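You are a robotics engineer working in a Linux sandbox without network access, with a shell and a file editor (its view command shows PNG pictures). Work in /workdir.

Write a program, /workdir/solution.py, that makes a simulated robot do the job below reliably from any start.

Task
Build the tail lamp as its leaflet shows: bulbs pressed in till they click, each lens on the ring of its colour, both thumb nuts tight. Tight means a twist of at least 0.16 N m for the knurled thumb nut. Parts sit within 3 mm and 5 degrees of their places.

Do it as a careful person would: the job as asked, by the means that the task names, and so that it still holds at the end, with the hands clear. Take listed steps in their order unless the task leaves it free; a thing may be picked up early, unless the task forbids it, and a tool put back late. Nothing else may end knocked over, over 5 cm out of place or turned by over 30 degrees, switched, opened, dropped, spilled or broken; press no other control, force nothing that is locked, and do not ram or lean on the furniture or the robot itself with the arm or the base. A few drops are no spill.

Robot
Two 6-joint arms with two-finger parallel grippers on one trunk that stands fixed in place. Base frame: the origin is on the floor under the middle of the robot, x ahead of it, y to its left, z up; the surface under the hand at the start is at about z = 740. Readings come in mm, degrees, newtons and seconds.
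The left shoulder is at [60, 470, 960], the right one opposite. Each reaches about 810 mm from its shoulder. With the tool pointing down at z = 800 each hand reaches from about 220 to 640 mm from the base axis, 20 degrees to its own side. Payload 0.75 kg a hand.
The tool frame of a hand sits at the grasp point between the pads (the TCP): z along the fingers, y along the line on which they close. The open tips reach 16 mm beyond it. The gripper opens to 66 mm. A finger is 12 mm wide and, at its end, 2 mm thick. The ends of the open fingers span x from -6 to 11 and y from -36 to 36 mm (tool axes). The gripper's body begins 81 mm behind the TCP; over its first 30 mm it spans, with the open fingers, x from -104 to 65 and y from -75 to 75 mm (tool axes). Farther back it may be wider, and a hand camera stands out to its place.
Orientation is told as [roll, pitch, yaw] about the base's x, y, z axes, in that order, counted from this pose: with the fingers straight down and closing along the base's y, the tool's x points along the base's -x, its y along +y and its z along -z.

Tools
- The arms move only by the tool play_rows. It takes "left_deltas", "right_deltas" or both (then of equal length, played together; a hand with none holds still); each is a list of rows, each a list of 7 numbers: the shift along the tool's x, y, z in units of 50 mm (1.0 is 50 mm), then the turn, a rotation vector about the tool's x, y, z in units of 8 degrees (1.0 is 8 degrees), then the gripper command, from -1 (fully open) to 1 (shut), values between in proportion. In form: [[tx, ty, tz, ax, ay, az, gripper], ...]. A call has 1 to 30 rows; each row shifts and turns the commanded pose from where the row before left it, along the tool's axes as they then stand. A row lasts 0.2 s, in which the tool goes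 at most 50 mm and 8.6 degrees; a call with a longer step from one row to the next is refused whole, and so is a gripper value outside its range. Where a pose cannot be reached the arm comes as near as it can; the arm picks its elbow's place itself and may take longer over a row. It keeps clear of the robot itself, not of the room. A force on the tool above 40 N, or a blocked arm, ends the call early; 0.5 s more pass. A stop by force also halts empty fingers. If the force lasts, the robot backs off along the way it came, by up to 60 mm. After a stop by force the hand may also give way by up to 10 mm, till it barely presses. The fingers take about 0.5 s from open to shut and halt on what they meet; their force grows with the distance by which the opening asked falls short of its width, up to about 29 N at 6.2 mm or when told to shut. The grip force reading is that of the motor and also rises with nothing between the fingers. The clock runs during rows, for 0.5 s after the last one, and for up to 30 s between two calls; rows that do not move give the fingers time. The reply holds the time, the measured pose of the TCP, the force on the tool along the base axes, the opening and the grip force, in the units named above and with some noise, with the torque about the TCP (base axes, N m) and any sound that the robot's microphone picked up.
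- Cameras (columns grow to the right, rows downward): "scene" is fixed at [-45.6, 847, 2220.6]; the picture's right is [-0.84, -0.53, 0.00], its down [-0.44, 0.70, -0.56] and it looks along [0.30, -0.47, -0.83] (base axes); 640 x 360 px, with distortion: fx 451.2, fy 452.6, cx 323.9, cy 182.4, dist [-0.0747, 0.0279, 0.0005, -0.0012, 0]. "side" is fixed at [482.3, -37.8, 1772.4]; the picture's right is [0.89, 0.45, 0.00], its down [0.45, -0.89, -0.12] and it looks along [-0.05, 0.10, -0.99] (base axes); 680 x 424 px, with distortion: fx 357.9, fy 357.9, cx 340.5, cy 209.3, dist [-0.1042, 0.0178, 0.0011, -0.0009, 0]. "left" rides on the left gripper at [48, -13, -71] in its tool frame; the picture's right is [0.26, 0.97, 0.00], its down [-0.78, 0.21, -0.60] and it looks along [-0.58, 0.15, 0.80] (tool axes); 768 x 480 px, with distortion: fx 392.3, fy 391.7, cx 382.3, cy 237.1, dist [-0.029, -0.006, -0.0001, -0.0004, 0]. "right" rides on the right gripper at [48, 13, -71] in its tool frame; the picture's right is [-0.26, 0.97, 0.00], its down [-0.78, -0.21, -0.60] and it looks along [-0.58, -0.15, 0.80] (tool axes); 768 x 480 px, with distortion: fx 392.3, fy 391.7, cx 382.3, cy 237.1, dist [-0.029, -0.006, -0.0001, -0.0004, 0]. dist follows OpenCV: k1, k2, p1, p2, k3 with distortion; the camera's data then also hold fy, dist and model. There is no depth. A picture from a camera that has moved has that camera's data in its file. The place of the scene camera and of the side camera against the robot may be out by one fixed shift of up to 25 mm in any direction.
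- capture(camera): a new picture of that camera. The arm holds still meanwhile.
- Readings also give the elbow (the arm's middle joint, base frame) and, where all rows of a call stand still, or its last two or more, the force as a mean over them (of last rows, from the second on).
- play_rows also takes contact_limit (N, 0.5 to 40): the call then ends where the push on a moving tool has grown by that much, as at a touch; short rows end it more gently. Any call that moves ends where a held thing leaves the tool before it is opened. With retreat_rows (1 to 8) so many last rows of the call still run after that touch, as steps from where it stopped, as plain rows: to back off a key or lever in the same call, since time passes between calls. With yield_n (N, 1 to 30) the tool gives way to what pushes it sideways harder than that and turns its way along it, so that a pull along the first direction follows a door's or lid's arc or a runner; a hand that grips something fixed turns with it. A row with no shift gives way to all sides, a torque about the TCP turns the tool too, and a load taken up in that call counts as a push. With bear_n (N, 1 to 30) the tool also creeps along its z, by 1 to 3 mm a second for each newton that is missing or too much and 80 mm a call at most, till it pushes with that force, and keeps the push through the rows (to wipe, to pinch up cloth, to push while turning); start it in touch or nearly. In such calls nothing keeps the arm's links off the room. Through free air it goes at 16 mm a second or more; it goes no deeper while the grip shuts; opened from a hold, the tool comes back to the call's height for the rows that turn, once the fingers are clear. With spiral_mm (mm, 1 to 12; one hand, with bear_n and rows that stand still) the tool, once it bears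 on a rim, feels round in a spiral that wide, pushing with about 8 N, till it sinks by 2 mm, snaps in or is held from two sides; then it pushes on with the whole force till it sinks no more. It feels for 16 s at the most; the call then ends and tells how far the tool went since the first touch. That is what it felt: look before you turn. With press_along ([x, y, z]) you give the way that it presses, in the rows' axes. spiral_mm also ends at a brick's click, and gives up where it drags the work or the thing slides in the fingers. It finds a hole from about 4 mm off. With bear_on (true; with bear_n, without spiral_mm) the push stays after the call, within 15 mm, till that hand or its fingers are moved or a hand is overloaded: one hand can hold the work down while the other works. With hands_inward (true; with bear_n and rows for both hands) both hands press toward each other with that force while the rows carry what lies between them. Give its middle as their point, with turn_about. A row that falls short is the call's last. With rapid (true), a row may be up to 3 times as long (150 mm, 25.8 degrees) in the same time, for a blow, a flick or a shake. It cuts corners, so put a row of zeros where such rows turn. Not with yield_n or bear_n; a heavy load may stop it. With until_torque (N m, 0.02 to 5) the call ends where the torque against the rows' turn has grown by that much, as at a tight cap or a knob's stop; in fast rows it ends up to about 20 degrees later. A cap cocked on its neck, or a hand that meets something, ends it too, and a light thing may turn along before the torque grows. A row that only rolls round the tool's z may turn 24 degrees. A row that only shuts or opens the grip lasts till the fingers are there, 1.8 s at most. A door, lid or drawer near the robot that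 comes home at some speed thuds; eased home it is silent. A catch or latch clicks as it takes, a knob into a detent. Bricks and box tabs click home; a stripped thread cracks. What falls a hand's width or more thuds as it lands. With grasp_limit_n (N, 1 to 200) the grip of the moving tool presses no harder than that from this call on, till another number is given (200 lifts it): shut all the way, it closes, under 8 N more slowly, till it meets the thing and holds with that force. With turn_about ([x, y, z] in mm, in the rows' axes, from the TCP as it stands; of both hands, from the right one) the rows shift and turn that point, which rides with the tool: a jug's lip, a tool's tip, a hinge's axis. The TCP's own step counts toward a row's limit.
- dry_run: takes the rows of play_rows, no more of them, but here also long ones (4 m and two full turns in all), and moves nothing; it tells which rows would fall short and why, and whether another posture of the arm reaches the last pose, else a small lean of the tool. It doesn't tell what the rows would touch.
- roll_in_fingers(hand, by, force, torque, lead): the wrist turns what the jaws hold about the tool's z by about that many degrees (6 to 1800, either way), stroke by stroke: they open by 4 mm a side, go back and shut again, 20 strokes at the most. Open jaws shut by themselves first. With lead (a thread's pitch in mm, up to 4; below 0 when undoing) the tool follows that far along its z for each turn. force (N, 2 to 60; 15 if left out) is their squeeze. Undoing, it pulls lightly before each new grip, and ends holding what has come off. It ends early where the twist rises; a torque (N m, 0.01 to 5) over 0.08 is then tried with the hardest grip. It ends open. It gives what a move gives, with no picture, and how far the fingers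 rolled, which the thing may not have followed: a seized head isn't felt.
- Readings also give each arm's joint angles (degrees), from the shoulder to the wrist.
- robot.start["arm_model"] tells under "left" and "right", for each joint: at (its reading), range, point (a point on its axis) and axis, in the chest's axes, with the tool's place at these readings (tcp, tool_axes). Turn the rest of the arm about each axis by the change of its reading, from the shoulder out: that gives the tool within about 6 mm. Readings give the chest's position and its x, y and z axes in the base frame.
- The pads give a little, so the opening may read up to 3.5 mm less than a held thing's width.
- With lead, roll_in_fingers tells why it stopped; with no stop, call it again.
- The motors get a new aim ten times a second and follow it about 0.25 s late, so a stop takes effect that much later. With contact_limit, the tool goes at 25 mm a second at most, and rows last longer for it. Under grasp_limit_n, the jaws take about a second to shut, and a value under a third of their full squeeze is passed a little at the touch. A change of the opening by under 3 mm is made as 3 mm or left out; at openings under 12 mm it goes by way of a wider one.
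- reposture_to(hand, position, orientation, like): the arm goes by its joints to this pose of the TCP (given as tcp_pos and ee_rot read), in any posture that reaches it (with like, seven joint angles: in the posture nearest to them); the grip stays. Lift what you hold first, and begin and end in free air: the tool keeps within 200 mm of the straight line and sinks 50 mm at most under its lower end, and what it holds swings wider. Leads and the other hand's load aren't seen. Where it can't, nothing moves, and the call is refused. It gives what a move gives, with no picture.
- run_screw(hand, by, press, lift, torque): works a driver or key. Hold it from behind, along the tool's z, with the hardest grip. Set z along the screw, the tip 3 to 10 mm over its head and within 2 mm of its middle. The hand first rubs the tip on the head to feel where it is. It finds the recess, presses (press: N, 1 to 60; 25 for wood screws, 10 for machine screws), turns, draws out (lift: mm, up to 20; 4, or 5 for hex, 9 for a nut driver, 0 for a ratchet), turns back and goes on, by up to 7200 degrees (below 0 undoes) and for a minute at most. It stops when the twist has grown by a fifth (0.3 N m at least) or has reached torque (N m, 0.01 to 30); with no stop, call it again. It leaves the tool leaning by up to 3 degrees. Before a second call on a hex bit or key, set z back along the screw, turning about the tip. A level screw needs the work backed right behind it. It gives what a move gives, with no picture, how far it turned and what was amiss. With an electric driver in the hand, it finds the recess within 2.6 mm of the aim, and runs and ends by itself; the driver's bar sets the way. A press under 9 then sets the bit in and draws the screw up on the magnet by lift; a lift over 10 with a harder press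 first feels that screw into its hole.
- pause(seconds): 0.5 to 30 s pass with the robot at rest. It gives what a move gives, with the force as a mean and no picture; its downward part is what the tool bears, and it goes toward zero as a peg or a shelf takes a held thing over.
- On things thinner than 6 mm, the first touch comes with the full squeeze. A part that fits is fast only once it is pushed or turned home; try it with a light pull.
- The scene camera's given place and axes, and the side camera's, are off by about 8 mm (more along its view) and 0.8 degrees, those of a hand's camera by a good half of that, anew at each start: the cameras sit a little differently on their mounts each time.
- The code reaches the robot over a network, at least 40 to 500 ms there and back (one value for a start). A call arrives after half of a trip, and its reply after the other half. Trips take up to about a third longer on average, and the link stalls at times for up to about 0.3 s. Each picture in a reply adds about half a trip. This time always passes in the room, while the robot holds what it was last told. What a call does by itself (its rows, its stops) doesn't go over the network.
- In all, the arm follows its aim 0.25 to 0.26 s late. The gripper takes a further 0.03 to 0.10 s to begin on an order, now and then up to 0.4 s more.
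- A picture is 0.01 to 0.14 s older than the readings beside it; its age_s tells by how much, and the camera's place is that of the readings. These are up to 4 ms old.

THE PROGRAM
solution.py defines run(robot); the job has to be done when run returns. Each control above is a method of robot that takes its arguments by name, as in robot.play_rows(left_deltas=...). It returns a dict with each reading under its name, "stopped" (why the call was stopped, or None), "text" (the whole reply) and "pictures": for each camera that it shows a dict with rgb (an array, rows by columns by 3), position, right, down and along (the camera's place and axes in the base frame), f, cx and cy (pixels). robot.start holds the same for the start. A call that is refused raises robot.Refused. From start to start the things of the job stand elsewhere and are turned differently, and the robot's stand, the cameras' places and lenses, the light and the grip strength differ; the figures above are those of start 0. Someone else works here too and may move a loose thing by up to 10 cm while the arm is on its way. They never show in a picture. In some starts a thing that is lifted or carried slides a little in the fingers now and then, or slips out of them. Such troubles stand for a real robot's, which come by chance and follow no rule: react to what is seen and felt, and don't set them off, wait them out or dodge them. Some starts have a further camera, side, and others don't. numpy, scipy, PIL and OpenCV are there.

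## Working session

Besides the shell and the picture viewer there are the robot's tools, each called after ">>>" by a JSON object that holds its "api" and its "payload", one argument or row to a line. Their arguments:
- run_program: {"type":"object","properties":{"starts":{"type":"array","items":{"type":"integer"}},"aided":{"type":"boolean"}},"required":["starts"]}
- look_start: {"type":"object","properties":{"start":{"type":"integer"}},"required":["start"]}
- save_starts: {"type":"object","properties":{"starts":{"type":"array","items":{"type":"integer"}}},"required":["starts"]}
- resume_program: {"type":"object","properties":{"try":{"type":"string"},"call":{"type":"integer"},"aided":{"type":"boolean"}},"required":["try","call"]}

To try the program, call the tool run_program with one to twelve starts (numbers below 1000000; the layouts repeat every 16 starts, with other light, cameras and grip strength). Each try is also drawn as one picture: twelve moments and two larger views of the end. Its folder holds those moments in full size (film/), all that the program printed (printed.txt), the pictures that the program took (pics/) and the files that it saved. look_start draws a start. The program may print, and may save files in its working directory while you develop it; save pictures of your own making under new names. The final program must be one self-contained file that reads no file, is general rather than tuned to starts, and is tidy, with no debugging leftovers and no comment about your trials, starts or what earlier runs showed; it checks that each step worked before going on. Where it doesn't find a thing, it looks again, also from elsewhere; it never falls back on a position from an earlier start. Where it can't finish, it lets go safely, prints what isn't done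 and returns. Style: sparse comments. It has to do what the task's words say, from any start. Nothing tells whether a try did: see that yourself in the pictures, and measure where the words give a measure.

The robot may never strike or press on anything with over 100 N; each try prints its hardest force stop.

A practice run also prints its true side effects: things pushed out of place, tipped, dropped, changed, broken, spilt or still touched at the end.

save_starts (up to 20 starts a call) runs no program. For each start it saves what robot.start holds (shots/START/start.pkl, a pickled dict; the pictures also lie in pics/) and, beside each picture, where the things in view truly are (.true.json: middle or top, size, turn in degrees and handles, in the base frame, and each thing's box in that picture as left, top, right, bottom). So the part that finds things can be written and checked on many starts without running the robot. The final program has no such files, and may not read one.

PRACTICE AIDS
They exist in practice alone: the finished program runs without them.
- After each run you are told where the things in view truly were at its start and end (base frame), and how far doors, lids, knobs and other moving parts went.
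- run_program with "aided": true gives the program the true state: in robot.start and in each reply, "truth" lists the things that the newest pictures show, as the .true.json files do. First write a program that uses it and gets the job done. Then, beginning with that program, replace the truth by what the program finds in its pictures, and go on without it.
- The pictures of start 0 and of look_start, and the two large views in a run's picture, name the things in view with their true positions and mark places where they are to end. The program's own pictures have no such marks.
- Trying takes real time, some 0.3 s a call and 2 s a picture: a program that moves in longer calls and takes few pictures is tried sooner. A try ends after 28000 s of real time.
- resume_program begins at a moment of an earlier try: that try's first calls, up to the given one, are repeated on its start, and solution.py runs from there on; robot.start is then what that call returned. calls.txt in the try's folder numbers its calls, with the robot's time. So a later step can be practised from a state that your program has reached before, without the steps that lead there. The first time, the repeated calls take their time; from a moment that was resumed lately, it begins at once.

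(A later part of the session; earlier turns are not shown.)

```bash
cd /workdir && wc -l dev/src/*.py && cat dev/src/10_geometry.py dev/src/20_arm.py dev/src/30_view.py
```

```text
  119 dev/src/10_geometry.py
  222 dev/src/20_arm.py
  101 dev/src/30_view.py
   60 dev/src/40_housing.py
  190 dev/src/50_shapes.py
  151 dev/src/55_parts.py
  268 dev/src/60_bench.py
  153 dev/src/70_skills.py
  216 dev/src/75_worker.py
  257 dev/src/80_job.py
 1737 total
"""Builds the tail lamp: reflectors, bulbs, lenses, bezel, thumb nuts. Units are mm, degrees and newtons."""
import contextlib
import itertools

import cv2
import numpy as np

X, Y, Z = np.eye(3)
DOWN = np.diag([-1.0, 1.0, -1.0])


class Trouble(Exception):
    """A step did not work."""


def unit(v):
    v = np.asarray(v, float)
    return v / (np.linalg.norm(v, axis=-1, keepdims=True) + 1e-12)


def length(v):
    return np.linalg.norm(v, axis=-1)


def wrap(a, period=360.0):
    return (a + period / 2) % period - period / 2


def heading(v):
    return np.degrees(np.arctan2(v[1], v[0]))


def angle(u, v):
    return np.degrees(np.arccos(np.clip(unit(u) @ unit(v), -1, 1)))


def rot(v):
    return cv2.Rodrigues(np.radians(np.asarray(v, float)))[0]


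def rotvec(R):
    s = np.array([R[2, 1] - R[1, 2], R[0, 2] - R[2, 0], R[1, 0] - R[0, 1]]) / 2
    c = (np.trace(R) - 1) / 2
    if c < -0.9:
        return np.degrees(cv2.Rodrigues(R)[0].ravel())
    return np.degrees(unit(s) * np.arctan2(length(s), c))


def pose(p=(0, 0, 0), R=np.eye(3)):
    T = np.eye(4)
    T[:3, :3], T[:3, 3] = R, p
    return T


def flat_pose(p, yaw=0.0):
    return pose(p, rot(Z * yaw))


def inverse(T):
    return pose(-T[:3, :3].T @ T[:3, 3], T[:3, :3].T)


def apply(T, P):
    return np.asarray(P, float) @ T[:3, :3].T + T[:3, 3]


def twist(x):
    return pose(x[:3], rot(x[3:6]))


def untwist(T):
    return np.r_[T[:3, 3], rotvec(T[:3, :3])]


def shifted(T, d):
    return pose(T[:3, 3] + d, T[:3, :3])


def turned(T, v, about):
    R = rot(v)
    return pose(about + R @ (T[:3, 3] - about), R @ T[:3, :3])


def between(A, B, s):
    w = rotvec(A[:3, :3].T @ B[:3, :3])
    return pose(A[:3, 3] + s * (B[:3, 3] - A[:3, 3]), A[:3, :3] @ rot(w * s))


def hand_axes(yaw, lean=0.0):
    """Fingers down and closing across the heading yaw; a positive lean lowers the camera's side."""
    return rot(Z * yaw) @ rot(-Y * lean) @ DOWN


def outside(sideways, above):
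    """Distance from an upright prism, given the distances from its side and from its top."""
    return np.where((sideways > 0) & (above > 0), np.hypot(sideways, above), np.maximum(sideways, above))


def best(options):
    """Of tuples that begin with a quality, the best."""
    return max(options, key=lambda option: option[0], default=(-99.0, None))


def jacobian(f, x, r):
    return np.stack([(f(x + 0.01 * e) - r) / 0.01 for e in np.eye(len(x))], 1)


def solve(f, x, spread, soft=None, rounds=3):
    """Gauss-Newton with a prior of that spread around zero; returns the solution and its information."""
    x, stiffness = np.array(x, float), 1 / np.square(spread)
    for _ in range(rounds):
        r = f(x)
        J = jacobian(f, x, r)
        w = np.ones(len(r)) if soft is None else 1 / (1 + (r / soft) ** 2)
        H = J.T @ (J * w[:, None]) + np.diag(stiffness)
        x -= np.linalg.solve(H, J.T @ (w * r) + stiffness * x)
    return x, H


UPPER_ARM, FOREARM, HAND, KINK = 305.9, 300.0, 199.75, 11.25
FULL_OPENING = 66.0
STIFFNESS = np.array([3.0, 4.4, 4.0, 1.05, 1.6, 0.5])
BULK = np.array([[0, 87, -88, 2], [0, -87, -88, 2], [49, 0, -89, 14], [-92, 0, -112, 26], [0, 33, 0, 9], [0, -33, 0, 9]])


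class Arm:
    """One arm. Poses are true ones: the readings, corrected by the calibration in bias."""

    def __init__(self, robot, side):
        self.robot, self.side = robot, side
        self.mirror = -1 if side == "left" else 1
        start = robot.start
        self.shoulder = np.add(start["arm_model"][side]["point"][1], np.round(start["chest position"]))
        self.bias, self.trim = np.zeros(18), np.zeros((2, 6))
        self.opening = FULL_OPENING
        self.load, self.held = None, None
        self.heard = ""
        self.read(start)
        self.mount = inverse(self.reading) @ camera_pose(start["pictures"][side])
        self.resync()

    def links(self, q):
        m = self.mirror
        R = rot(Z * m * q[0])
        elbow = self.shoulder + UPPER_ARM * (R @ rot(Y * (q[1] + KINK)))[:, 2]
        R = R @ rot(Y * (q[1] + q[2]))
        wrist = elbow + FOREARM * R[:, 2]
        R = R @ rot(Z * m * q[3]) @ rot(Y * q[4]) @ rot(Z * m * q[5])
        return elbow, wrist, pose(wrist + HAND * R[:, 2], R)

    def forward(self, q):
        return self.links(q)[2]

    def joints(self, T):
        """Joint angles for a pose, elbow up; a pose out of reach gives the stretched arm."""
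        m = self.mirror
        w = T[:3, 3] - HAND * T[:3, 2] - self.shoulder
        d = np.clip(length(w), 50, UPPER_ARM + FOREARM - 0.01)
        lift = np.degrees(np.arccos((UPPER_ARM ** 2 + d * d - FOREARM ** 2) / (2 * UPPER_ARM * d)))
        bend = np.degrees(np.arccos((d * d - UPPER_ARM ** 2 - FOREARM ** 2) / (2 * UPPER_ARM * FOREARM)))
        slope = angle(w, Z) - lift
        E = (rot(Z * heading(w)) @ rot(Y * (slope + bend))).T @ T[:3, :3]
        return np.array([m * heading(w), slope - KINK, bend + KINK, m * heading(E[:, 2]), angle(E[:, 2], Z),
                         m * heading([-E[2, 0], E[2, 1]])])

    def stand(self, bias):
        return pose(self.shoulder) @ twist(bias[12:]) @ pose(-self.shoulder)

    def corrected(self, reading, bias=None):
        bias = self.bias if bias is None else bias
        q = self.joints(reading)
        return self.stand(bias) @ self.forward(q + bias[:6]) @ inverse(self.forward(q)) @ reading

    def motors(self, T):
        return self.joints(inverse(self.stand(self.bias)) @ T) - self.bias[:6]

    def camera(self, bias=None):
        return self.mount @ twist((self.bias if bias is None else bias)[6:12])

    @property
    def tool(self):
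        return self.corrected(self.reading)

    @property
    def carried(self):
        return self.tool @ self.held

    def ease(self, T):
        """Degrees by which a pose stays inside the well-behaved range of the joints and off the robot's body."""
        q = self.motors(T)
        x, _, z = apply(self.forward(q), BULK[:, :3]).T
        return min(100 - abs(q[0]), 67 - q[1], q[2] - 27, 156 - q[2], 110 - abs(q[3]), q[4] - 16, 120 - q[4],
                   168 - abs(q[5]), np.min(outside(x - 171, z - 841) - BULK[:, 3]) - 8)

    def read(self, reply):
        roll, pitch, yaw = reply[self.side + "_ee_rot"]
        self.reading = pose(reply[self.side + "_tcp_pos"], rot(Z * yaw) @ rot(Y * pitch) @ rot(X * roll) @ DOWN)
        self.force = np.array(reply.get(self.side + "_mean force", reply[self.side + "_force"]))
        self.torque = np.array(reply[self.side + "_ft_torque"])
        self.width = reply[self.side + "_width"]
        self.stopped = reply.get("stopped")
        self.heard += reply.get("text", "")

    def dead_band(self):
        """How far each joint's aim has to run ahead before it moves down or up."""
        load = length((self.reading[:3, 3] - HAND * self.reading[:3, 2] - self.shoulder)[:2]) / 550
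        middle, half = np.array([[0, 0.6 - 1.6 * load, 0.2, 0, -0.15, 0], [0.1, 0.5 + 0.33 * load, 0.4, 0.11, 0.16, 0.1]])
        return self.trim + [middle - half, middle + half]

    def resync(self):
        self.aim = self.forward(self.joints(self.reading) + self.dead_band().mean(0))

    def rows(self, aims):
        rows = []
        for goal in aims:
            step = untwist(inverse(self.aim) @ goal)
            n = int(max(length(step[:3]) / 48, length(step[3:]) / 8.3)) + 1
            for aim in [between(self.aim, goal, (i + 1) / n) for i in range(n)]:
                step = untwist(inverse(self.aim) @ aim)
                rows.append([*(step[:3] / 50).tolist(), *(step[3:] / 8).tolist(), self.grip])
                self.aim = aim
        return rows

    @property
    def grip(self):
        return float(np.clip(1 - 2 * self.opening / FULL_OPENING, -1, 1))

    def still(self, n=1):
        return [[0.0] * 6 + [self.grip]] * n

    def play(self, rows, **options):
        for i in range(0, len(rows), 30):
            self.read(self.robot.play_rows(**{self.side + "_deltas": rows[i:i + 30]}, **options))
            if self.stopped:
                self.resync()
                raise Trouble(f"the {self.side} arm was stopped: {self.stopped}")

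    def set_opening(self, opening, **options):
        self.opening = opening
        self.play(self.still(3), **options)

    def way(self, start, goal, speed, by_joints=False):
        """Joint angles row by row, along a straight line or straight in the joints."""
        step = untwist(inverse(start) @ goal)
        first, last = self.motors(start), self.motors(goal)
        n = int(max(length(step[:3]), 4.5 * length(step[3:]), 3.5 * np.abs(last - first).max()) / speed) + 1
        shares = np.arange(1, n + 1) / n
        if n > 3:
            shares = 0.6 * shares + 0.4 * shares ** 2 * (3 - 2 * shares)
        return [first + s * (last - first) if by_joints else self.motors(between(start, goal, s)) for s in shares]

    def move(self, *goals, speed=30.0, by_joints=False, learn=True):
        """Goes through the goals, with each joint's aim ahead of it by its dead band."""
        before = q = self.joints(self.reading)
        low, high = self.dead_band()
        aims, lead = [], np.clip(self.joints(self.aim) - q, low, high)
        for start, goal in zip([self.tool, *goals], goals):
            for motors in self.way(start, goal, speed, by_joints):
                lead = np.where(motors - q > 0.08, high, np.where(motors - q < -0.08, low, lead))
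                before, q = np.where(np.abs(motors - q) > 0.08, q, before), motors
                aims.append(self.forward(q + lead))
        self.play(self.rows(aims) + self.still())
        if length(self.tool[:3, 3] - goals[-1][:3, 3]) > 25:
            self.resync()
            raise Trouble(f"the {self.side} arm did not get there")
        if learn:
            self.learn_band(q - before)

    def learn_band(self, moved):
        slack, band = self.joints(self.aim) - self.joints(self.reading), self.dead_band()
        up, down = moved > 0.08, moved < -0.08
        surprise = np.clip(slack - np.where(up, band[1], np.where(down, band[0], np.clip(slack, *band))), -0.6, 0.6)
        self.trim = np.clip(self.trim + surprise * np.where([up, down], 0.3, 0.5), -3, 3)

    def error(self, goal, point):
        tool = self.tool
        return np.r_[apply(goal, point) - apply(tool, point), rotvec(goal[:3, :3] @ tool[:3, :3].T)]

    def effects(self, point):
        """Shift of a point on the tool, and the tool's turn, for one degree of each joint."""
        q = self.joints(self.reading) + self.bias[:6]
        here = self.forward(q)

        def change(dq):
            T = self.forward(q + dq)
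            return np.r_[apply(T, point) - apply(here, point), rotvec(T[:3, :3] @ here[:3, :3].T)]
        return jacobian(change, np.zeros(6), np.zeros(6))

    def settle(self, goal, point, side=0.5, up=1.5, turn=1.5, tries=8):
        """Brings a point that rides with the tool to its place, leaving small errors to the lightest joints."""
        scale = np.array([side, side, up, turn, turn, turn])
        for _ in range(tries):
            e = self.error(goal, point) / scale
            if max(length(e[:2]), abs(e[2]), length(e[3:])) < 1 or length(self.force) > 12:
                break
            q, J = self.joints(self.reading), self.effects(point) / scale[:, None]
            spread = np.array([0.3, 0.3, 0.6, 1.5, 1.5, 1.5]) * max(1.0, length(e[:3] * scale[:3]) / 2)
            dq = solve(lambda dq: J @ dq - e, np.zeros(6), spread, rounds=1)[0]
            idle = np.abs(dq) < [0.06, 0.15, 0.12, 0.06, 0.06, 0.1]
            dq = solve(lambda dq: J @ dq - e, np.zeros(6), np.where(idle, 1e-3, spread), rounds=1)[0]
            low, high = self.dead_band()
            lead = np.where(idle, (low + high) / 2, np.where(dq > 0, high, low))
            self.play(self.rows([self.forward(q + dq + lead)]) + self.still())
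            self.learn_band(dq)

    def bear(self, goal, point, force):
        """Stays at the goal and pushes straight down through a point on the tool."""
        J = self.effects(point)
        give = np.degrees(-force * J[2] / 1000) / STIFFNESS
        low, high = self.dead_band()
        lead = np.where(give > 0.1, high, np.where(give < -0.1, low, (low + high) / 2))
        aim = self.forward(self.motors(goal) + give + lead)
        self.play(self.rows([between(self.aim, aim, 0.5), aim]) + self.still(2))

    @property
    def roll(self):
        return self.mirror * self.joints(self.aim)[5]

    def roll_to(self, roll, step=22, **options):
        """Turns the last joint alone; tells whether the twist stopped it."""
        by = roll - self.roll
        n = int(abs(by) / step) + 1
        self.aim = self.aim @ pose(R=rot(Z * by))
        try:
            self.play([[0.0] * 5 + [float(by / n / 8), self.grip]] * n + self.still(), **options)
        except Trouble:
            if "torque" not in self.stopped:
                raise
        return bool(self.stopped)

    def look(self):
        picture = self.robot.capture(camera=self.side)["pictures"][self.side]
        self.reading = camera_pose(picture) @ inverse(self.mount)
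        return View(picture, self)

    def viewpoint(self, target, distance, axes, pixel=(382, 110)):
        """The tool pose that shows the target at about that pixel."""
        ray = unit([(pixel[0] - 382) / 392, (pixel[1] - 237) / 392, 1])
        return pose(target - axes @ apply(self.camera(), ray * distance), axes)


def camera_pose(picture):
    u, _, vt = np.linalg.svd(np.stack([picture["right"], picture["down"], picture["along"]], 1))
    return pose(picture["position"], u @ vt)


def sample(image, uv):
    uv = np.asarray(uv, np.float32)
    return cv2.remap(image, uv[..., 0], uv[..., 1], cv2.INTER_LINEAR, borderMode=cv2.BORDER_REPLICATE)


def finger_points(opening, sections):
    """Corners of both fingers' cross-sections in the tool frame."""
    return np.array([[[x, side * (opening / 2 + y), z] for z, xs, ys in sections for x in xs for y in ys]
                     for side in (-1, 1)])


FINGER = [(16, (-2.5, 9.5), (0, 2)), (3, (-5, 12), (0, 7)), (-12, (-8.5, 15.5), (0.5, 13)),
          (-37, (-14, 21), (2.5, 24)), (-42, (-18, 28), (3, 31)), (-62, (-20, 34), (4, 33))]


class View:
    """A hand camera's picture with its true pose."""

    def __init__(self, picture, arm):
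        self.rgb = cv2.GaussianBlur(np.asarray(picture["rgb"], np.float32), (0, 0), 0.7)
        self.tones = 16 * np.sqrt(self.rgb) @ np.float32([[0.3, 1, 0.5], [0.3, 0, -1], [0.3, -1, 0.5]])
        self.focal = np.array([picture["f"], picture.get("fy", picture["f"])])
        self.middle = np.array([picture["cx"], picture["cy"]])
        self.dist = np.array(picture.get("dist", np.zeros(5)), float)
        self.size = np.array(self.rgb.shape[1::-1])
        self.arm, self.reading, self.width = arm, arm.reading, arm.width
        self.update()

    def update(self):
        self.tool = self.arm.corrected(self.reading)
        self.pose = self.tool @ self.arm.camera()
        self.clear = np.ones(self.rgb.shape[:2], np.uint8)
        for sections in zip(FINGER, FINGER[1:]):
            for corners in finger_points(self.width, sections):
                uv = np.clip(self.project(apply(self.tool, corners)), -4000, 4000).astype(np.int32)
                cv2.fillConvexPoly(self.clear, cv2.convexHull(uv), 0)
        self.clear = cv2.erode(self.clear, np.ones((13, 13), np.uint8), borderValue=0)

    @property
    def eye(self):
        return self.pose[:3, 3]

    def scale(self, point):
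        return self.focal[0] / length(point - self.eye)

    def project(self, P):
        c = (np.asarray(P, float) - self.eye) @ self.pose[:3, :3]
        x, y = c[..., 0] / np.maximum(c[..., 2], 1), c[..., 1] / np.maximum(c[..., 2], 1)
        k1, k2, p1, p2, k3 = self.dist
        r = np.minimum(x * x + y * y, 2.0)
        g = 1 + r * (k1 + r * (k2 + r * k3))
        bent = [x * g + 2 * p1 * x * y + p2 * (r + 2 * x * x), y * g + p1 * (r + 2 * y * y) + 2 * p2 * x * y]
        return np.stack(bent, -1) * self.focal + self.middle

    def rays(self, uv):
        K = np.array([[self.focal[0], 0, self.middle[0]], [0, self.focal[1], self.middle[1]], [0, 0, 1]])
        flat = cv2.undistortPoints(np.array(uv, float).reshape(-1, 1, 2), K, self.dist).reshape(-1, 2)
        return unit(np.c_[flat, np.ones(len(flat))]) @ self.pose[:3, :3].T

    def sees(self, uv):
        uv = np.clip(uv, 0, self.size - 1).astype(int)
        return self.clear[uv[..., 1], uv[..., 0]] > 0

    def outline(self, points, along, out):
        """Pixels of edge points and their outward normals in the picture."""
        uv = self.project(points)
        t = self.project(points + 0.1 * along) - uv
        n = unit(np.c_[t[:, 1], -t[:, 0]])
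        return uv, n * np.sign(np.sum(n * (self.project(points + 0.1 * out) - uv), 1))[:, None]


def find_edges(image, uv, normals, reach, contrast):
    """Along each normal, the nearby place where the image falls most steeply."""
    t = np.arange(-reach - 1.5, reach + 1.6, 0.5)
    profile = sample(image, uv[:, None] + normals[:, None] * t[None, :, None])
    fall, t = profile[:, :-2] - profile[:, 2:], t[1:-1]
    if fall.ndim == 3:
        fall = length(fall)
    peaks = (fall[:, 1:-1] >= fall[:, :-2]) & (fall[:, 1:-1] >= fall[:, 2:])
    k = 1 + np.argmax(peaks * (fall * np.exp(-0.5 * (t / reach) ** 2))[:, 1:-1], 1)
    a, b, c = (fall[np.arange(len(k)), k + i] for i in (-1, 0, 1))
    offset = t[k] + 0.25 * np.clip((a - c) / np.minimum(a - 2 * b + c, -1e-6), -2, 2)
    return uv + normals * offset[:, None], (b > contrast) & (b >= a) & (b >= c)


def circle(centre, radius, n=48, inward=False):
    """Points, tangents and outward directions of a level circle."""
    a = np.arange(n) * 2 * np.pi / n
    out = np.c_[np.cos(a), np.sin(a), 0 * a]
    return np.stack([centre + radius * out, np.cross(Z, out), -out if inward else out], 1)


def moved_edges(T, edges):
    return apply(T, edges[:, 0]), edges[:, 1] @ T[:3, :3].T, edges[:, 2] @ T[:3, :3].T
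```

```bash
cd /workdir && cat dev/src/70_skills.py dev/src/75_worker.py
```

```text
PAD = 3.5
WALLS = {"reflector": (4, 20), "lens": (12, 32), "nut": (2.5, 14.5), "bulb": (26, 42), "bezel": (0, 8)}
WIDTHS = {"reflector": 50, "lens": 55.4, "nut": 22, "bulb": 20, "bezel": 28.6}
SEATS = {"reflector": 16, "bulb": 18, "lens": 16, "bezel": 19, "nut": 27}
WEDGE_WIDTH, TAB = 5.2, 124.0
LEANS = (0, 10, -10, 20, -20, 28, 35, 42)


def upright_grasp(kind, base, yaw, lean):
    """The tool pose that holds a standing round part by its wall."""
    low, high = WALLS[kind]
    R, a = hand_axes(yaw, lean), np.radians(lean)
    middle = (low + high) / 2
    return pose(base + middle * Z - R @ [1 if kind == "nut" else PAD, 0, 16 - (middle - low - 6 * abs(np.sin(a))) / np.cos(a)], R)


def lying_grasp(bulb, station, turn, lean, roll):
    """The tool pose that holds a lying bulb at that distance from its tip; with no turn the camera is over the dome."""
    R, a = hand_axes(heading(-bulb.pose[:3, 2]) + turn, lean), np.radians(lean)
    depth = 8 - 6 * abs(np.sin(a)) - abs(roll) / 4
    point = apply(bulb.pose, station * Z)
    return turned(pose(point - R @ [PAD, 0, 16 - depth / np.cos(a)], R), roll * bulb.pose[:3, 2], point)


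def wider(width):
    return min(width + 14, FULL_OPENING)


def backed(tool, distance):
    return tool @ pose(-distance * Z)


def carried_over(T, start, end, turn):
    return turned(shifted(T, end - start), turn * Z, end)


class Planner(Bench):
    """Chooses grasps. A quality above 0 means that the arm reaches a pose well and touches nothing there."""

    def quality(self, arm, tools, opening, posts):
        ease = min(arm.ease(tool) for tool in tools)
        if ease < 0:
            return ease - 10
        return min(ease / 2, min(self.room(arm, tool, opening, posts) for tool in tools) - 1, 6)

    def awkward(self, arm, tool):
        return abs(arm.motors(tool)[5]) / 150 + 8 * abs(tool[2, 1])

    def best_taking(self, arm, part, tools, width, flaw=0.0):
        posts, opening = self.obstacles(part.spot, part), wider(width)
        return best((self.quality(arm, [backed(tool, d) for d in (0, 20, 45, 100)], opening, posts)
                     - self.awkward(arm, tool) - flaw, tool) for tool in tools)

    def best_setting(self, arm, part, tools):
        posts, opening = self.obstacles(tools[0][:3, 3], part), min(WIDTHS[part.kind] + 9, FULL_OPENING)
        return best((self.quality(arm, [tool, backed(tool, 40), shifted(tool, 25 * Z), shifted(tool, 80 * Z)], opening, posts)
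                     - self.awkward(arm, tool), tool) for tool in tools)

    def grasps(self, arm, part, lean):
        if part.kind == "bulb":
            return [lying_grasp(part, 24, turn, lean, roll) for turn in (0, 180) for roll in (0, -14, 14)]
        return [upright_grasp(part.kind, part.spot, self.facing(arm, part.spot) + yaw, lean) for yaw in range(-96, 97, 16)]

    def plan_move(self, part, base, arms, leans=LEANS, turns=range(0, 360, 15)):
        """Quality, arm, grasp and final tool pose for moving a part to a base."""
        plans = []
        for arm, lean in itertools.product(arms, leans):
            taking, grasp = self.best_taking(arm, part, self.grasps(arm, part, lean), WIDTHS[part.kind])
            if taking > -8:
                setting, target = self.best_setting(arm, part, [carried_over(grasp, part.spot, base, t) for t in turns])
                plans.append((min(taking, setting) - abs(lean) / 25, arm, grasp, target))
        return best(plans)

    def plan_bulb(self, bulb, seat):
        """Quality, the arm that takes the bulb by its wedge, that grasp, and the other hand's pose at the seat."""
        plans = []
        for giver in self.arms:
            takings = [self.best_taking(giver, bulb, [lying_grasp(bulb, 0.5, turn, lean if turn else -lean, roll)],
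                                        WEDGE_WIDTH, turn / 180 + abs(lean - 12) / 30)
                       for turn, lean, roll in itertools.product((0, 180), (0, 12, 24), (0, -14, 14))]
            taking, grasp = best(takings)
            for yaw, lean in itertools.product((0, -15, 15), (20, 28, 35)) if taking > -8 else ():
                target = upright_grasp("bulb", seat[:3, 3], heading(seat[:3, 0]) + yaw, lean)
                setting = self.best_setting(self.other(giver), bulb, [target])[0] - abs(yaw) / 30 - (lean - 20) / 25
                plans.append((min(taking, setting) + 0.1 * (taking + setting - 12), giver, grasp, target))
        return best(plans)

    def plan_bezel(self, bezel, seat):
        """Quality, arm, grasp on one of the bezel's tabs, and final tool pose."""
        plans = []
        for arm, lean in itertools.product(self.arms, range(10, 46, 5)):
            outward = bezel.pose[:3, 1] * np.sign(bezel.pose[:3, 1] @ (arm.shoulder - bezel.spot))
            grasp = upright_grasp("bezel", bezel.pose[:3, 3] + TAB * outward, heading(-outward), lean)
            target = seat @ inverse(bezel.pose) @ grasp
            taking = self.quality(arm, [grasp, shifted(grasp, 20 * Z)], wider(WIDTHS["bezel"]), self.obstacles(grasp[:3, 3], bezel))
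            plans.append((min(taking, arm.ease(target) / 2) - lean / 25, arm, grasp, target))
        return best(plans)

    def tab_grasp(self, arm, y):
        """The tool pose at the fitted bezel's tab by that stud, leaning away from the lamp."""
        inward = -np.sign(y) * self.housing[:3, 1]
        tab = apply(self.housing, Z * (SEATS["bezel"] + 0.5)) - TAB * inward
        tools = {lean: upright_grasp("bezel", tab, heading(inward), lean) for lean in range(10, 46, 5)}
        return best((min(arm.ease(tool), 12) - abs(lean - 27) / 10, tool) for lean, tool in tools.items())[1]

    def free_spots(self, part, shoulders):
        """Bare places for a part, those that suit the shoulders first."""
        grid = table_grid(self.frame, CELL)
        width = CELL * cv2.distanceTransform(np.pad(np.uint8(self.bare), 1), cv2.DIST_L2, 5)[1:-1, 1:-1]
        space = np.minimum(width, gap(grid, self.posts(part))) - part.shape.radius
        strain = sum(np.maximum(np.abs(length((grid - shoulder)[..., :2]) - 430) - 80, 0) for shoulder in shoulders)
        cost = np.where((space > 12) & (grid[..., 0] > 245), strain - 2.5 * np.minimum(space, 40), np.inf)
        while np.isfinite(cost.min()):
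            spot = grid.reshape(-1, 3)[cost.argmin()]
            cost[length(grid - spot) < 35] = np.inf
            yield spot

    def plan_relay(self, part, plan):
        """Like plan_move, to a place on the bench from which the given plan works."""
        home, start, plans = part.pose, part.spot, []
        for spot in itertools.islice(self.free_spots(part, [arm.shoulder for arm in self.arms]), 10):
            for turn in range(0, 360, 30) if part.kind == "bulb" else [0]:
                part.pose = carried_over(home, start, spot, turn)
                onward = plan(part)[0]
                part.pose = home
                if onward > max(best(plans)[0], -3):
                    turns = [turn] if part.kind == "bulb" else range(0, 360, 15)
                    quality, *move = self.plan_move(part, spot, self.arms, turns=turns)
                    plans.append((min(quality, onward), *move))
            if best(plans)[0] > 2.5:
                break
        return best(plans)

    def meeting(self, giver, held):
        """A bulb pose at which both hands hold it at ease and far from each other, and the taker's hold."""
        taker, options = self.other(giver), []
        for x, azimuth, slope, roll in itertools.product((330, 400), range(0, 360, 30), (30, 60, 90, 120), range(0, 360, 30)):
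            bulb = pose([x, 0, TABLE + 220], rot(Z * azimuth) @ rot(Y * slope) @ rot(Z * roll))
            giving = bulb @ inverse(giver.held)
            if giving[2, 2] < 0.2 and giver.ease(giving) > 12:
                for hold in (held, held @ flat_pose([0, 0, 0], 180)):
                    taking = bulb @ inverse(hold)
                    ease = min(giver.ease(giving), taker.ease(taking), taker.ease(backed(taking, 90)))
                    options.append((min(ease, 25) - 8 * max(giving[2, 2], taking[2, 2]), bulb, hold))
        for _, bulb, hold in sorted(options, key=lambda option: -option[0]):
            one, two = (hand_spheres(arm, bulb @ inverse(T), 30)[-len(BODY) - 4:] for arm, T in ((giver, giver.held), (taker, hold)))
            apart = length(one[:, None, :3] - two[:, :3]) - one[:, 3:] - two[:, 3]
            if apart.min() > 15 and min(np.min(self.leaflets(s[:, :3]) - s[:, 3]) for s in (one, two)) > 30:
                print("   meeting", _, apart.min(), bulb[:3, 3], bulb[:3, 2])  #D
                return bulb, hold
        raise Trouble("there is no place to pass the bulb")


ENTRY = {"reflector": 12, "bulb": 10, "lens": 20, "bezel": 15, "nut": 1}


class Worker(Planner):
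    """Taking, carrying and setting down."""

    def spot_again(self, view, part):
        """Corrects a part's pose from a close view; returns how it moved."""
        if part.kind == "bezel":
            share, found = refit(view, part.shape, part.pose, part.pose, [4, 4, 0.7, 0.1, 0.1, 1.5], (2.5, 1.6, 1.2, 0.8), 0.8,
                                 self.lamp.posts(self.housing))
            seen = Part("bezel", found, share)
        else:
            hue = hues(view, self.frame)
            seen = judge(view, hue, part.kind, part.pose)
            if seen.edges < 0.75:
                second = judge(view, hue, part.kind, shifted(part.pose, slide(view, part.shape, part.pose, 12)))
                seen = max(seen, second, key=lambda option: option.edges)
        print("   spot", part, seen.colour, round(seen.score, 2), round(seen.edges, 2), seen.spot - part.spot)  #D
        if seen.edges < 0.55:
            self.parts.remove(part)
            raise Trouble(f"the {part} is not where it was")
        shift, part.pose = seen.pose @ inverse(part.pose), seen.pose
        return shift

    def reach(self, arm, grasp, what):
        """Lowers the open fingers round something."""
        arm.move(grasp, speed=12)
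        arm.settle(grasp, [PAD, 0, 10], side=1.0, up=1.0, turn=2.5)
        print("   grasp error", arm.error(grasp, [PAD, 0, 10]), arm.force)  #D
        if length(arm.error(grasp, [PAD, 0, 10])[:3]) > 3.5:
            raise Trouble(f"the fingers did not get round the {what}")

    def take(self, arm, part, grasp, width):
        self.park(self.other(arm))
        arm.opening, self.lost_at = wider(width), part.spot
        self.travel(arm, self.drawn_in(arm, backed(grasp, (TABLE + 92 - grasp[2, 3]) / -grasp[2, 2])))
        grasp = self.spot_again(arm.look(), part) @ grasp
        arm.move(backed(grasp, 22 + 1.2 * part.shape.middle[2] * (part.kind != "bulb")))
        grasp = self.spot_again(arm.look(), part) @ grasp
        self.reach(arm, grasp, part)
        self.close_on(arm, part, width)
        self.parts.remove(part)
        high = shifted(grasp, (TABLE + 84 - part.pose[2, 3]) * Z)
        arm.move(shifted(grasp, (55 if part.pose[2, 3] > TABLE + 12 else 25) * Z), self.drawn_in(arm, high), speed=20)

    def squeeze(self, arm, width, what):
        arm.set_opening(0)
        print("   width", arm.width, arm.force)  #D
        if not -4 < arm.width - width < 2:
            arm.set_opening(wider(width))
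            raise Trouble(f"the {what} was not gripped")

    def close_on(self, arm, part, width):
        held = inverse(arm.tool) @ part.pose
        self.squeeze(arm, width, part)
        if width == WEDGE_WIDTH or part.kind == "bezel":
            held = turned(held, np.degrees(np.cross(held[:3, 0], Y)) * np.sign(held[1, 0]), np.array([PAD, 0, 10]))
        arm.load, arm.held = part, shifted(held, -apply(held, part.shape.middle)[1] * Y)

    def look_at_load(self, arm):
        """Measures how the load sits in the fingers; returns the view with the load hidden."""
        view, part = arm.look(), arm.load
        share, found = refit(view, ClearBulb if part.kind == "bulb" else part.shape, view.tool @ arm.held,
                             view.tool @ pose([PAD, 0, 5]), [2, 0.6, 2, 0.7, 4, 0.7], (1.2, 0.8, 0.5, 0.5), 0.86,
                             self.lamp.posts(self.housing) if part.kind == "bezel" else NO_POSTS)
        print("   in hand", round(share, 2), untwist(inverse(arm.held) @ inverse(view.tool) @ found))  #D
        if share < 0.5:
            raise Trouble(f"the {part} does not sit well in the fingers")
        arm.held = inverse(view.tool) @ found
        view.clear &= 1 - cv2.dilate(part.shape.mask(view, found), np.ones((9, 9), np.uint8))
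        return view

    def locate_lamp(self, view, guess=None):
        """Corrects the housing's pose from a view, if that shows it well."""
        guess = self.housing if guess is None else guess
        share, found = refit(view, self.lamp, guess, guess, [4, 4, 0.7, 0.1, 0.1, 1.5], (2.5, 1.6, 1.2, 0.8, 0.6), 0.68)
        print("   lamp", round(share, 2), untwist(inverse(self.housing) @ found))  #D
        if share > 0.55:
            self.housing = flat_pose([*found[:2, 3], TABLE], heading(found[:3, 0]))
        return share > 0.55

    def find_lamp(self, arm):
        """Looks for the housing from higher up, also where it may have been moved to."""
        for yaw, distance in ((35, 320), (60, 350), (10, 300)):
            for tool in itertools.islice(self.viewpoints(arm, apply(self.housing, Z * PLATE), distance, 100, [yaw]), 1):
                view = self.look_from(arm, tool)
                guess = search_outline(view, self.frame, stadium(113, 43, 0), lambda x, y: np.hypot(x, y) < 130)
                if self.locate_lamp(view, guess) or self.locate_lamp(view):
                    return
        raise Trouble("the housing was not found")

    def pass_over(self, giver, held):
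        """Hands a bulb that is held by its wedge to the other hand, which takes it by the dome."""
        taker, bulb = self.other(giver), giver.load
        place, held = self.meeting(giver, held)
        self.travel(giver, place @ inverse(giver.held))
        if giver.held[0, 2] > 0:
            self.look_at_load(giver)
        taker.opening, seen = 36, giver.carried
        self.travel(taker, backed(seen @ inverse(held), 110))
        for distance in (45, 18):
            taker.move(backed(seen @ inverse(held), distance), speed=15)
            share, found = refit(taker.look(), ClearBulb, seen, seen @ pose(21 * Z), [2, 2, 2, 2, 1, 1], (1.5, 1, 0.7, 0.5), 0.8)
            print("   seen", round(share, 2), untwist(inverse(seen) @ found))  #D
            if share > 0.6:
                seen = found
        if share <= 0.6:
            raise Trouble("the bulb was not seen in the other hand")
        taker.move(seen @ inverse(held), speed=10)
        taker.settle(seen @ inverse(held), [PAD, 0, 5], side=0.9, up=1.0)
        self.close_on(taker, Part("bulb", seen, 1), WIDTHS["bulb"])
        taker.load.pose, giver.load = pose(bulb.spot), None
        giver.set_opening(26)
        giver.move(backed(giver.tool, 70))
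        self.park(giver)

    def lower(self, arm, goal):
        """Feels its way down with the load; returns the height that is left."""
        point = arm.held[:3, 3]
        height, before = -arm.error(goal, point)[2], np.inf
        while before - height > 1.8 and height > -1.5:
            arm.move(shifted(goal, max(height - 5, -3.5) * Z), speed=4, learn=False)
            before, height = height, -arm.error(goal, point)[2]
            print("   down", -arm.error(goal, point), arm.force)  #D
        return height

    def insert(self, arm, target, place):
        """Brings the load down to a place on the housing; returns its seat, turned as the load is."""
        kind, entry = arm.load.kind, ENTRY[arm.load.kind]
        yaw = heading((inverse(self.housing) @ target @ arm.held)[:3, 0])
        seat = aim = flat_pose(place, 180 * round(yaw / 180) if kind in ("bulb", "bezel") else yaw)

        def goal(height):
            if kind == "nut":
                return pose(apply(self.housing, aim[:3, 3] + height * Z) - target[:3, :3] @ arm.held[:3, 3], target[:3, :3])
            return shifted(self.housing @ aim, height * Z) @ inverse(arm.held)
        overview = arm.viewpoint(apply(self.housing, place), 230, target[:3, :3], (382, 60))
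        self.travel(arm, goal(90) if kind == "bezel" else self.drawn_in(arm, overview))
        if not self.locate_lamp(self.look_at_load(arm)):
            raise Trouble("the housing was not seen")
        arm.move(goal(70 - 15 * (kind == "nut")))
        for attempt in range(7):
            arm.move(goal(68 if kind == "bezel" else entry + 11), speed=15)
            self.locate_lamp(self.look_at_load(arm))
            if kind == "bezel":
                aim = turned(seat, 0.3 * (attempt // 2) * (-1) ** attempt * Z, (inverse(self.housing) @ target)[:3, 3])
                arm.move(goal(52), speed=8)
                arm.settle(goal(52), arm.held[:3, 3], side=1.0, up=3, turn=0.5)
                arm.move(goal(entry + 11), speed=8)
            elif attempt > 1:
                aim = shifted(seat, 1.2 * rot(144 * attempt * Z)[0])
            for height in (entry + 6, entry + 3):
                arm.move(goal(height), speed=4)
            arm.settle(goal(entry + 3), arm.held[:3, 3], side=0.6, turn=0.3 if kind == "bezel" else 1.5)
            print("   entry", arm.error(goal(entry + 3), arm.held[:3, 3]), arm.force)  #D
            if kind == "nut":
                arm.move(goal(-2), speed=3, learn=False)
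                return seat
            if self.lower(arm, goal(0)) < (6.5 if kind == "bulb" else 5) and (kind != "bezel" or self.lies_level(arm)):
                return seat
        raise Trouble(f"the {arm.load} did not go in")

    def lies_level(self, arm):
        """Whether both ends of the held bezel are down."""
        self.look_at_load(arm)
        print("   ends", apply(arm.carried, [STUD * Y, -STUD * Y])[:, 2] - TABLE)  #D
        return apply(arm.carried, [STUD * Y, -STUD * Y])[:, 2].max() < TABLE + SEATS["bezel"] + 8

    def click_in(self, arm):
        """Presses ever harder on the bulb until it clicks."""
        start, point = arm.tool, arm.held[:3, 3]
        arm.heard = ""
        for force in range(6, 31, 3):
            arm.bear(shifted(start, (arm.tool - start)[2, 3] * Z), point, force)
            print("   press", force, -arm.error(start, point), arm.force)  #D
            if "snap" in arm.heard or "click" in arm.heard:
                break
        arm.bear(arm.tool, point, 1)
        return "snap" in arm.heard or "click" in arm.heard

    def let_go(self, arm):
        arm.load = None
        arm.set_opening(min(arm.width + 11, FULL_OPENING))
        clear = backed(arm.tool, 40)
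        arm.move(clear, self.drawn_in(arm, shifted(clear, max(TABLE + 100 - clear[2, 3], 0) * Z)), speed=18)

    def put_down(self, arm, target):
        """Sets the load on the bench."""
        part = arm.load
        self.travel(arm, self.drawn_in(arm, shifted(target, 84 * Z)))
        with contextlib.suppress(Trouble):
            self.look_at_load(arm)
        T = target @ arm.held
        if part.kind == "bulb":
            goal = shifted(target, (TABLE - apply(T, part.shape.corners)[:, 2].min()) * Z)
            part.pose = flat_pose([*apply(T, part.shape.middle)[:2], TABLE], heading(T[:3, 2])) @ LYING
        else:
            part.pose = flat_pose([*T[:2, 3], part.pose[2, 3] if part.kind == "bezel" else TABLE], heading(T[:3, 0]))
            goal = part.pose @ inverse(arm.held)
        arm.move(shifted(goal, 25 * Z), shifted(goal, 6 * Z), speed=15)
        self.lower(arm, goal)
        self.parts.append(part)
        self.let_go(arm)

    def set_aside(self, arm):
        """Puts the load back where it lay, or on another free place."""
        part = arm.load
        home = part.pose @ inverse(arm.held)
        if part.kind != "bezel":
            spots = itertools.islice(self.free_spots(part, [arm.shoulder]), 4)
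            home = best(self.best_setting(arm, part, [carried_over(home, part.spot, spot, turn) for turn in range(0, 360, 20)])
                        for spot in spots)[1]
        self.put_down(arm, home)
```

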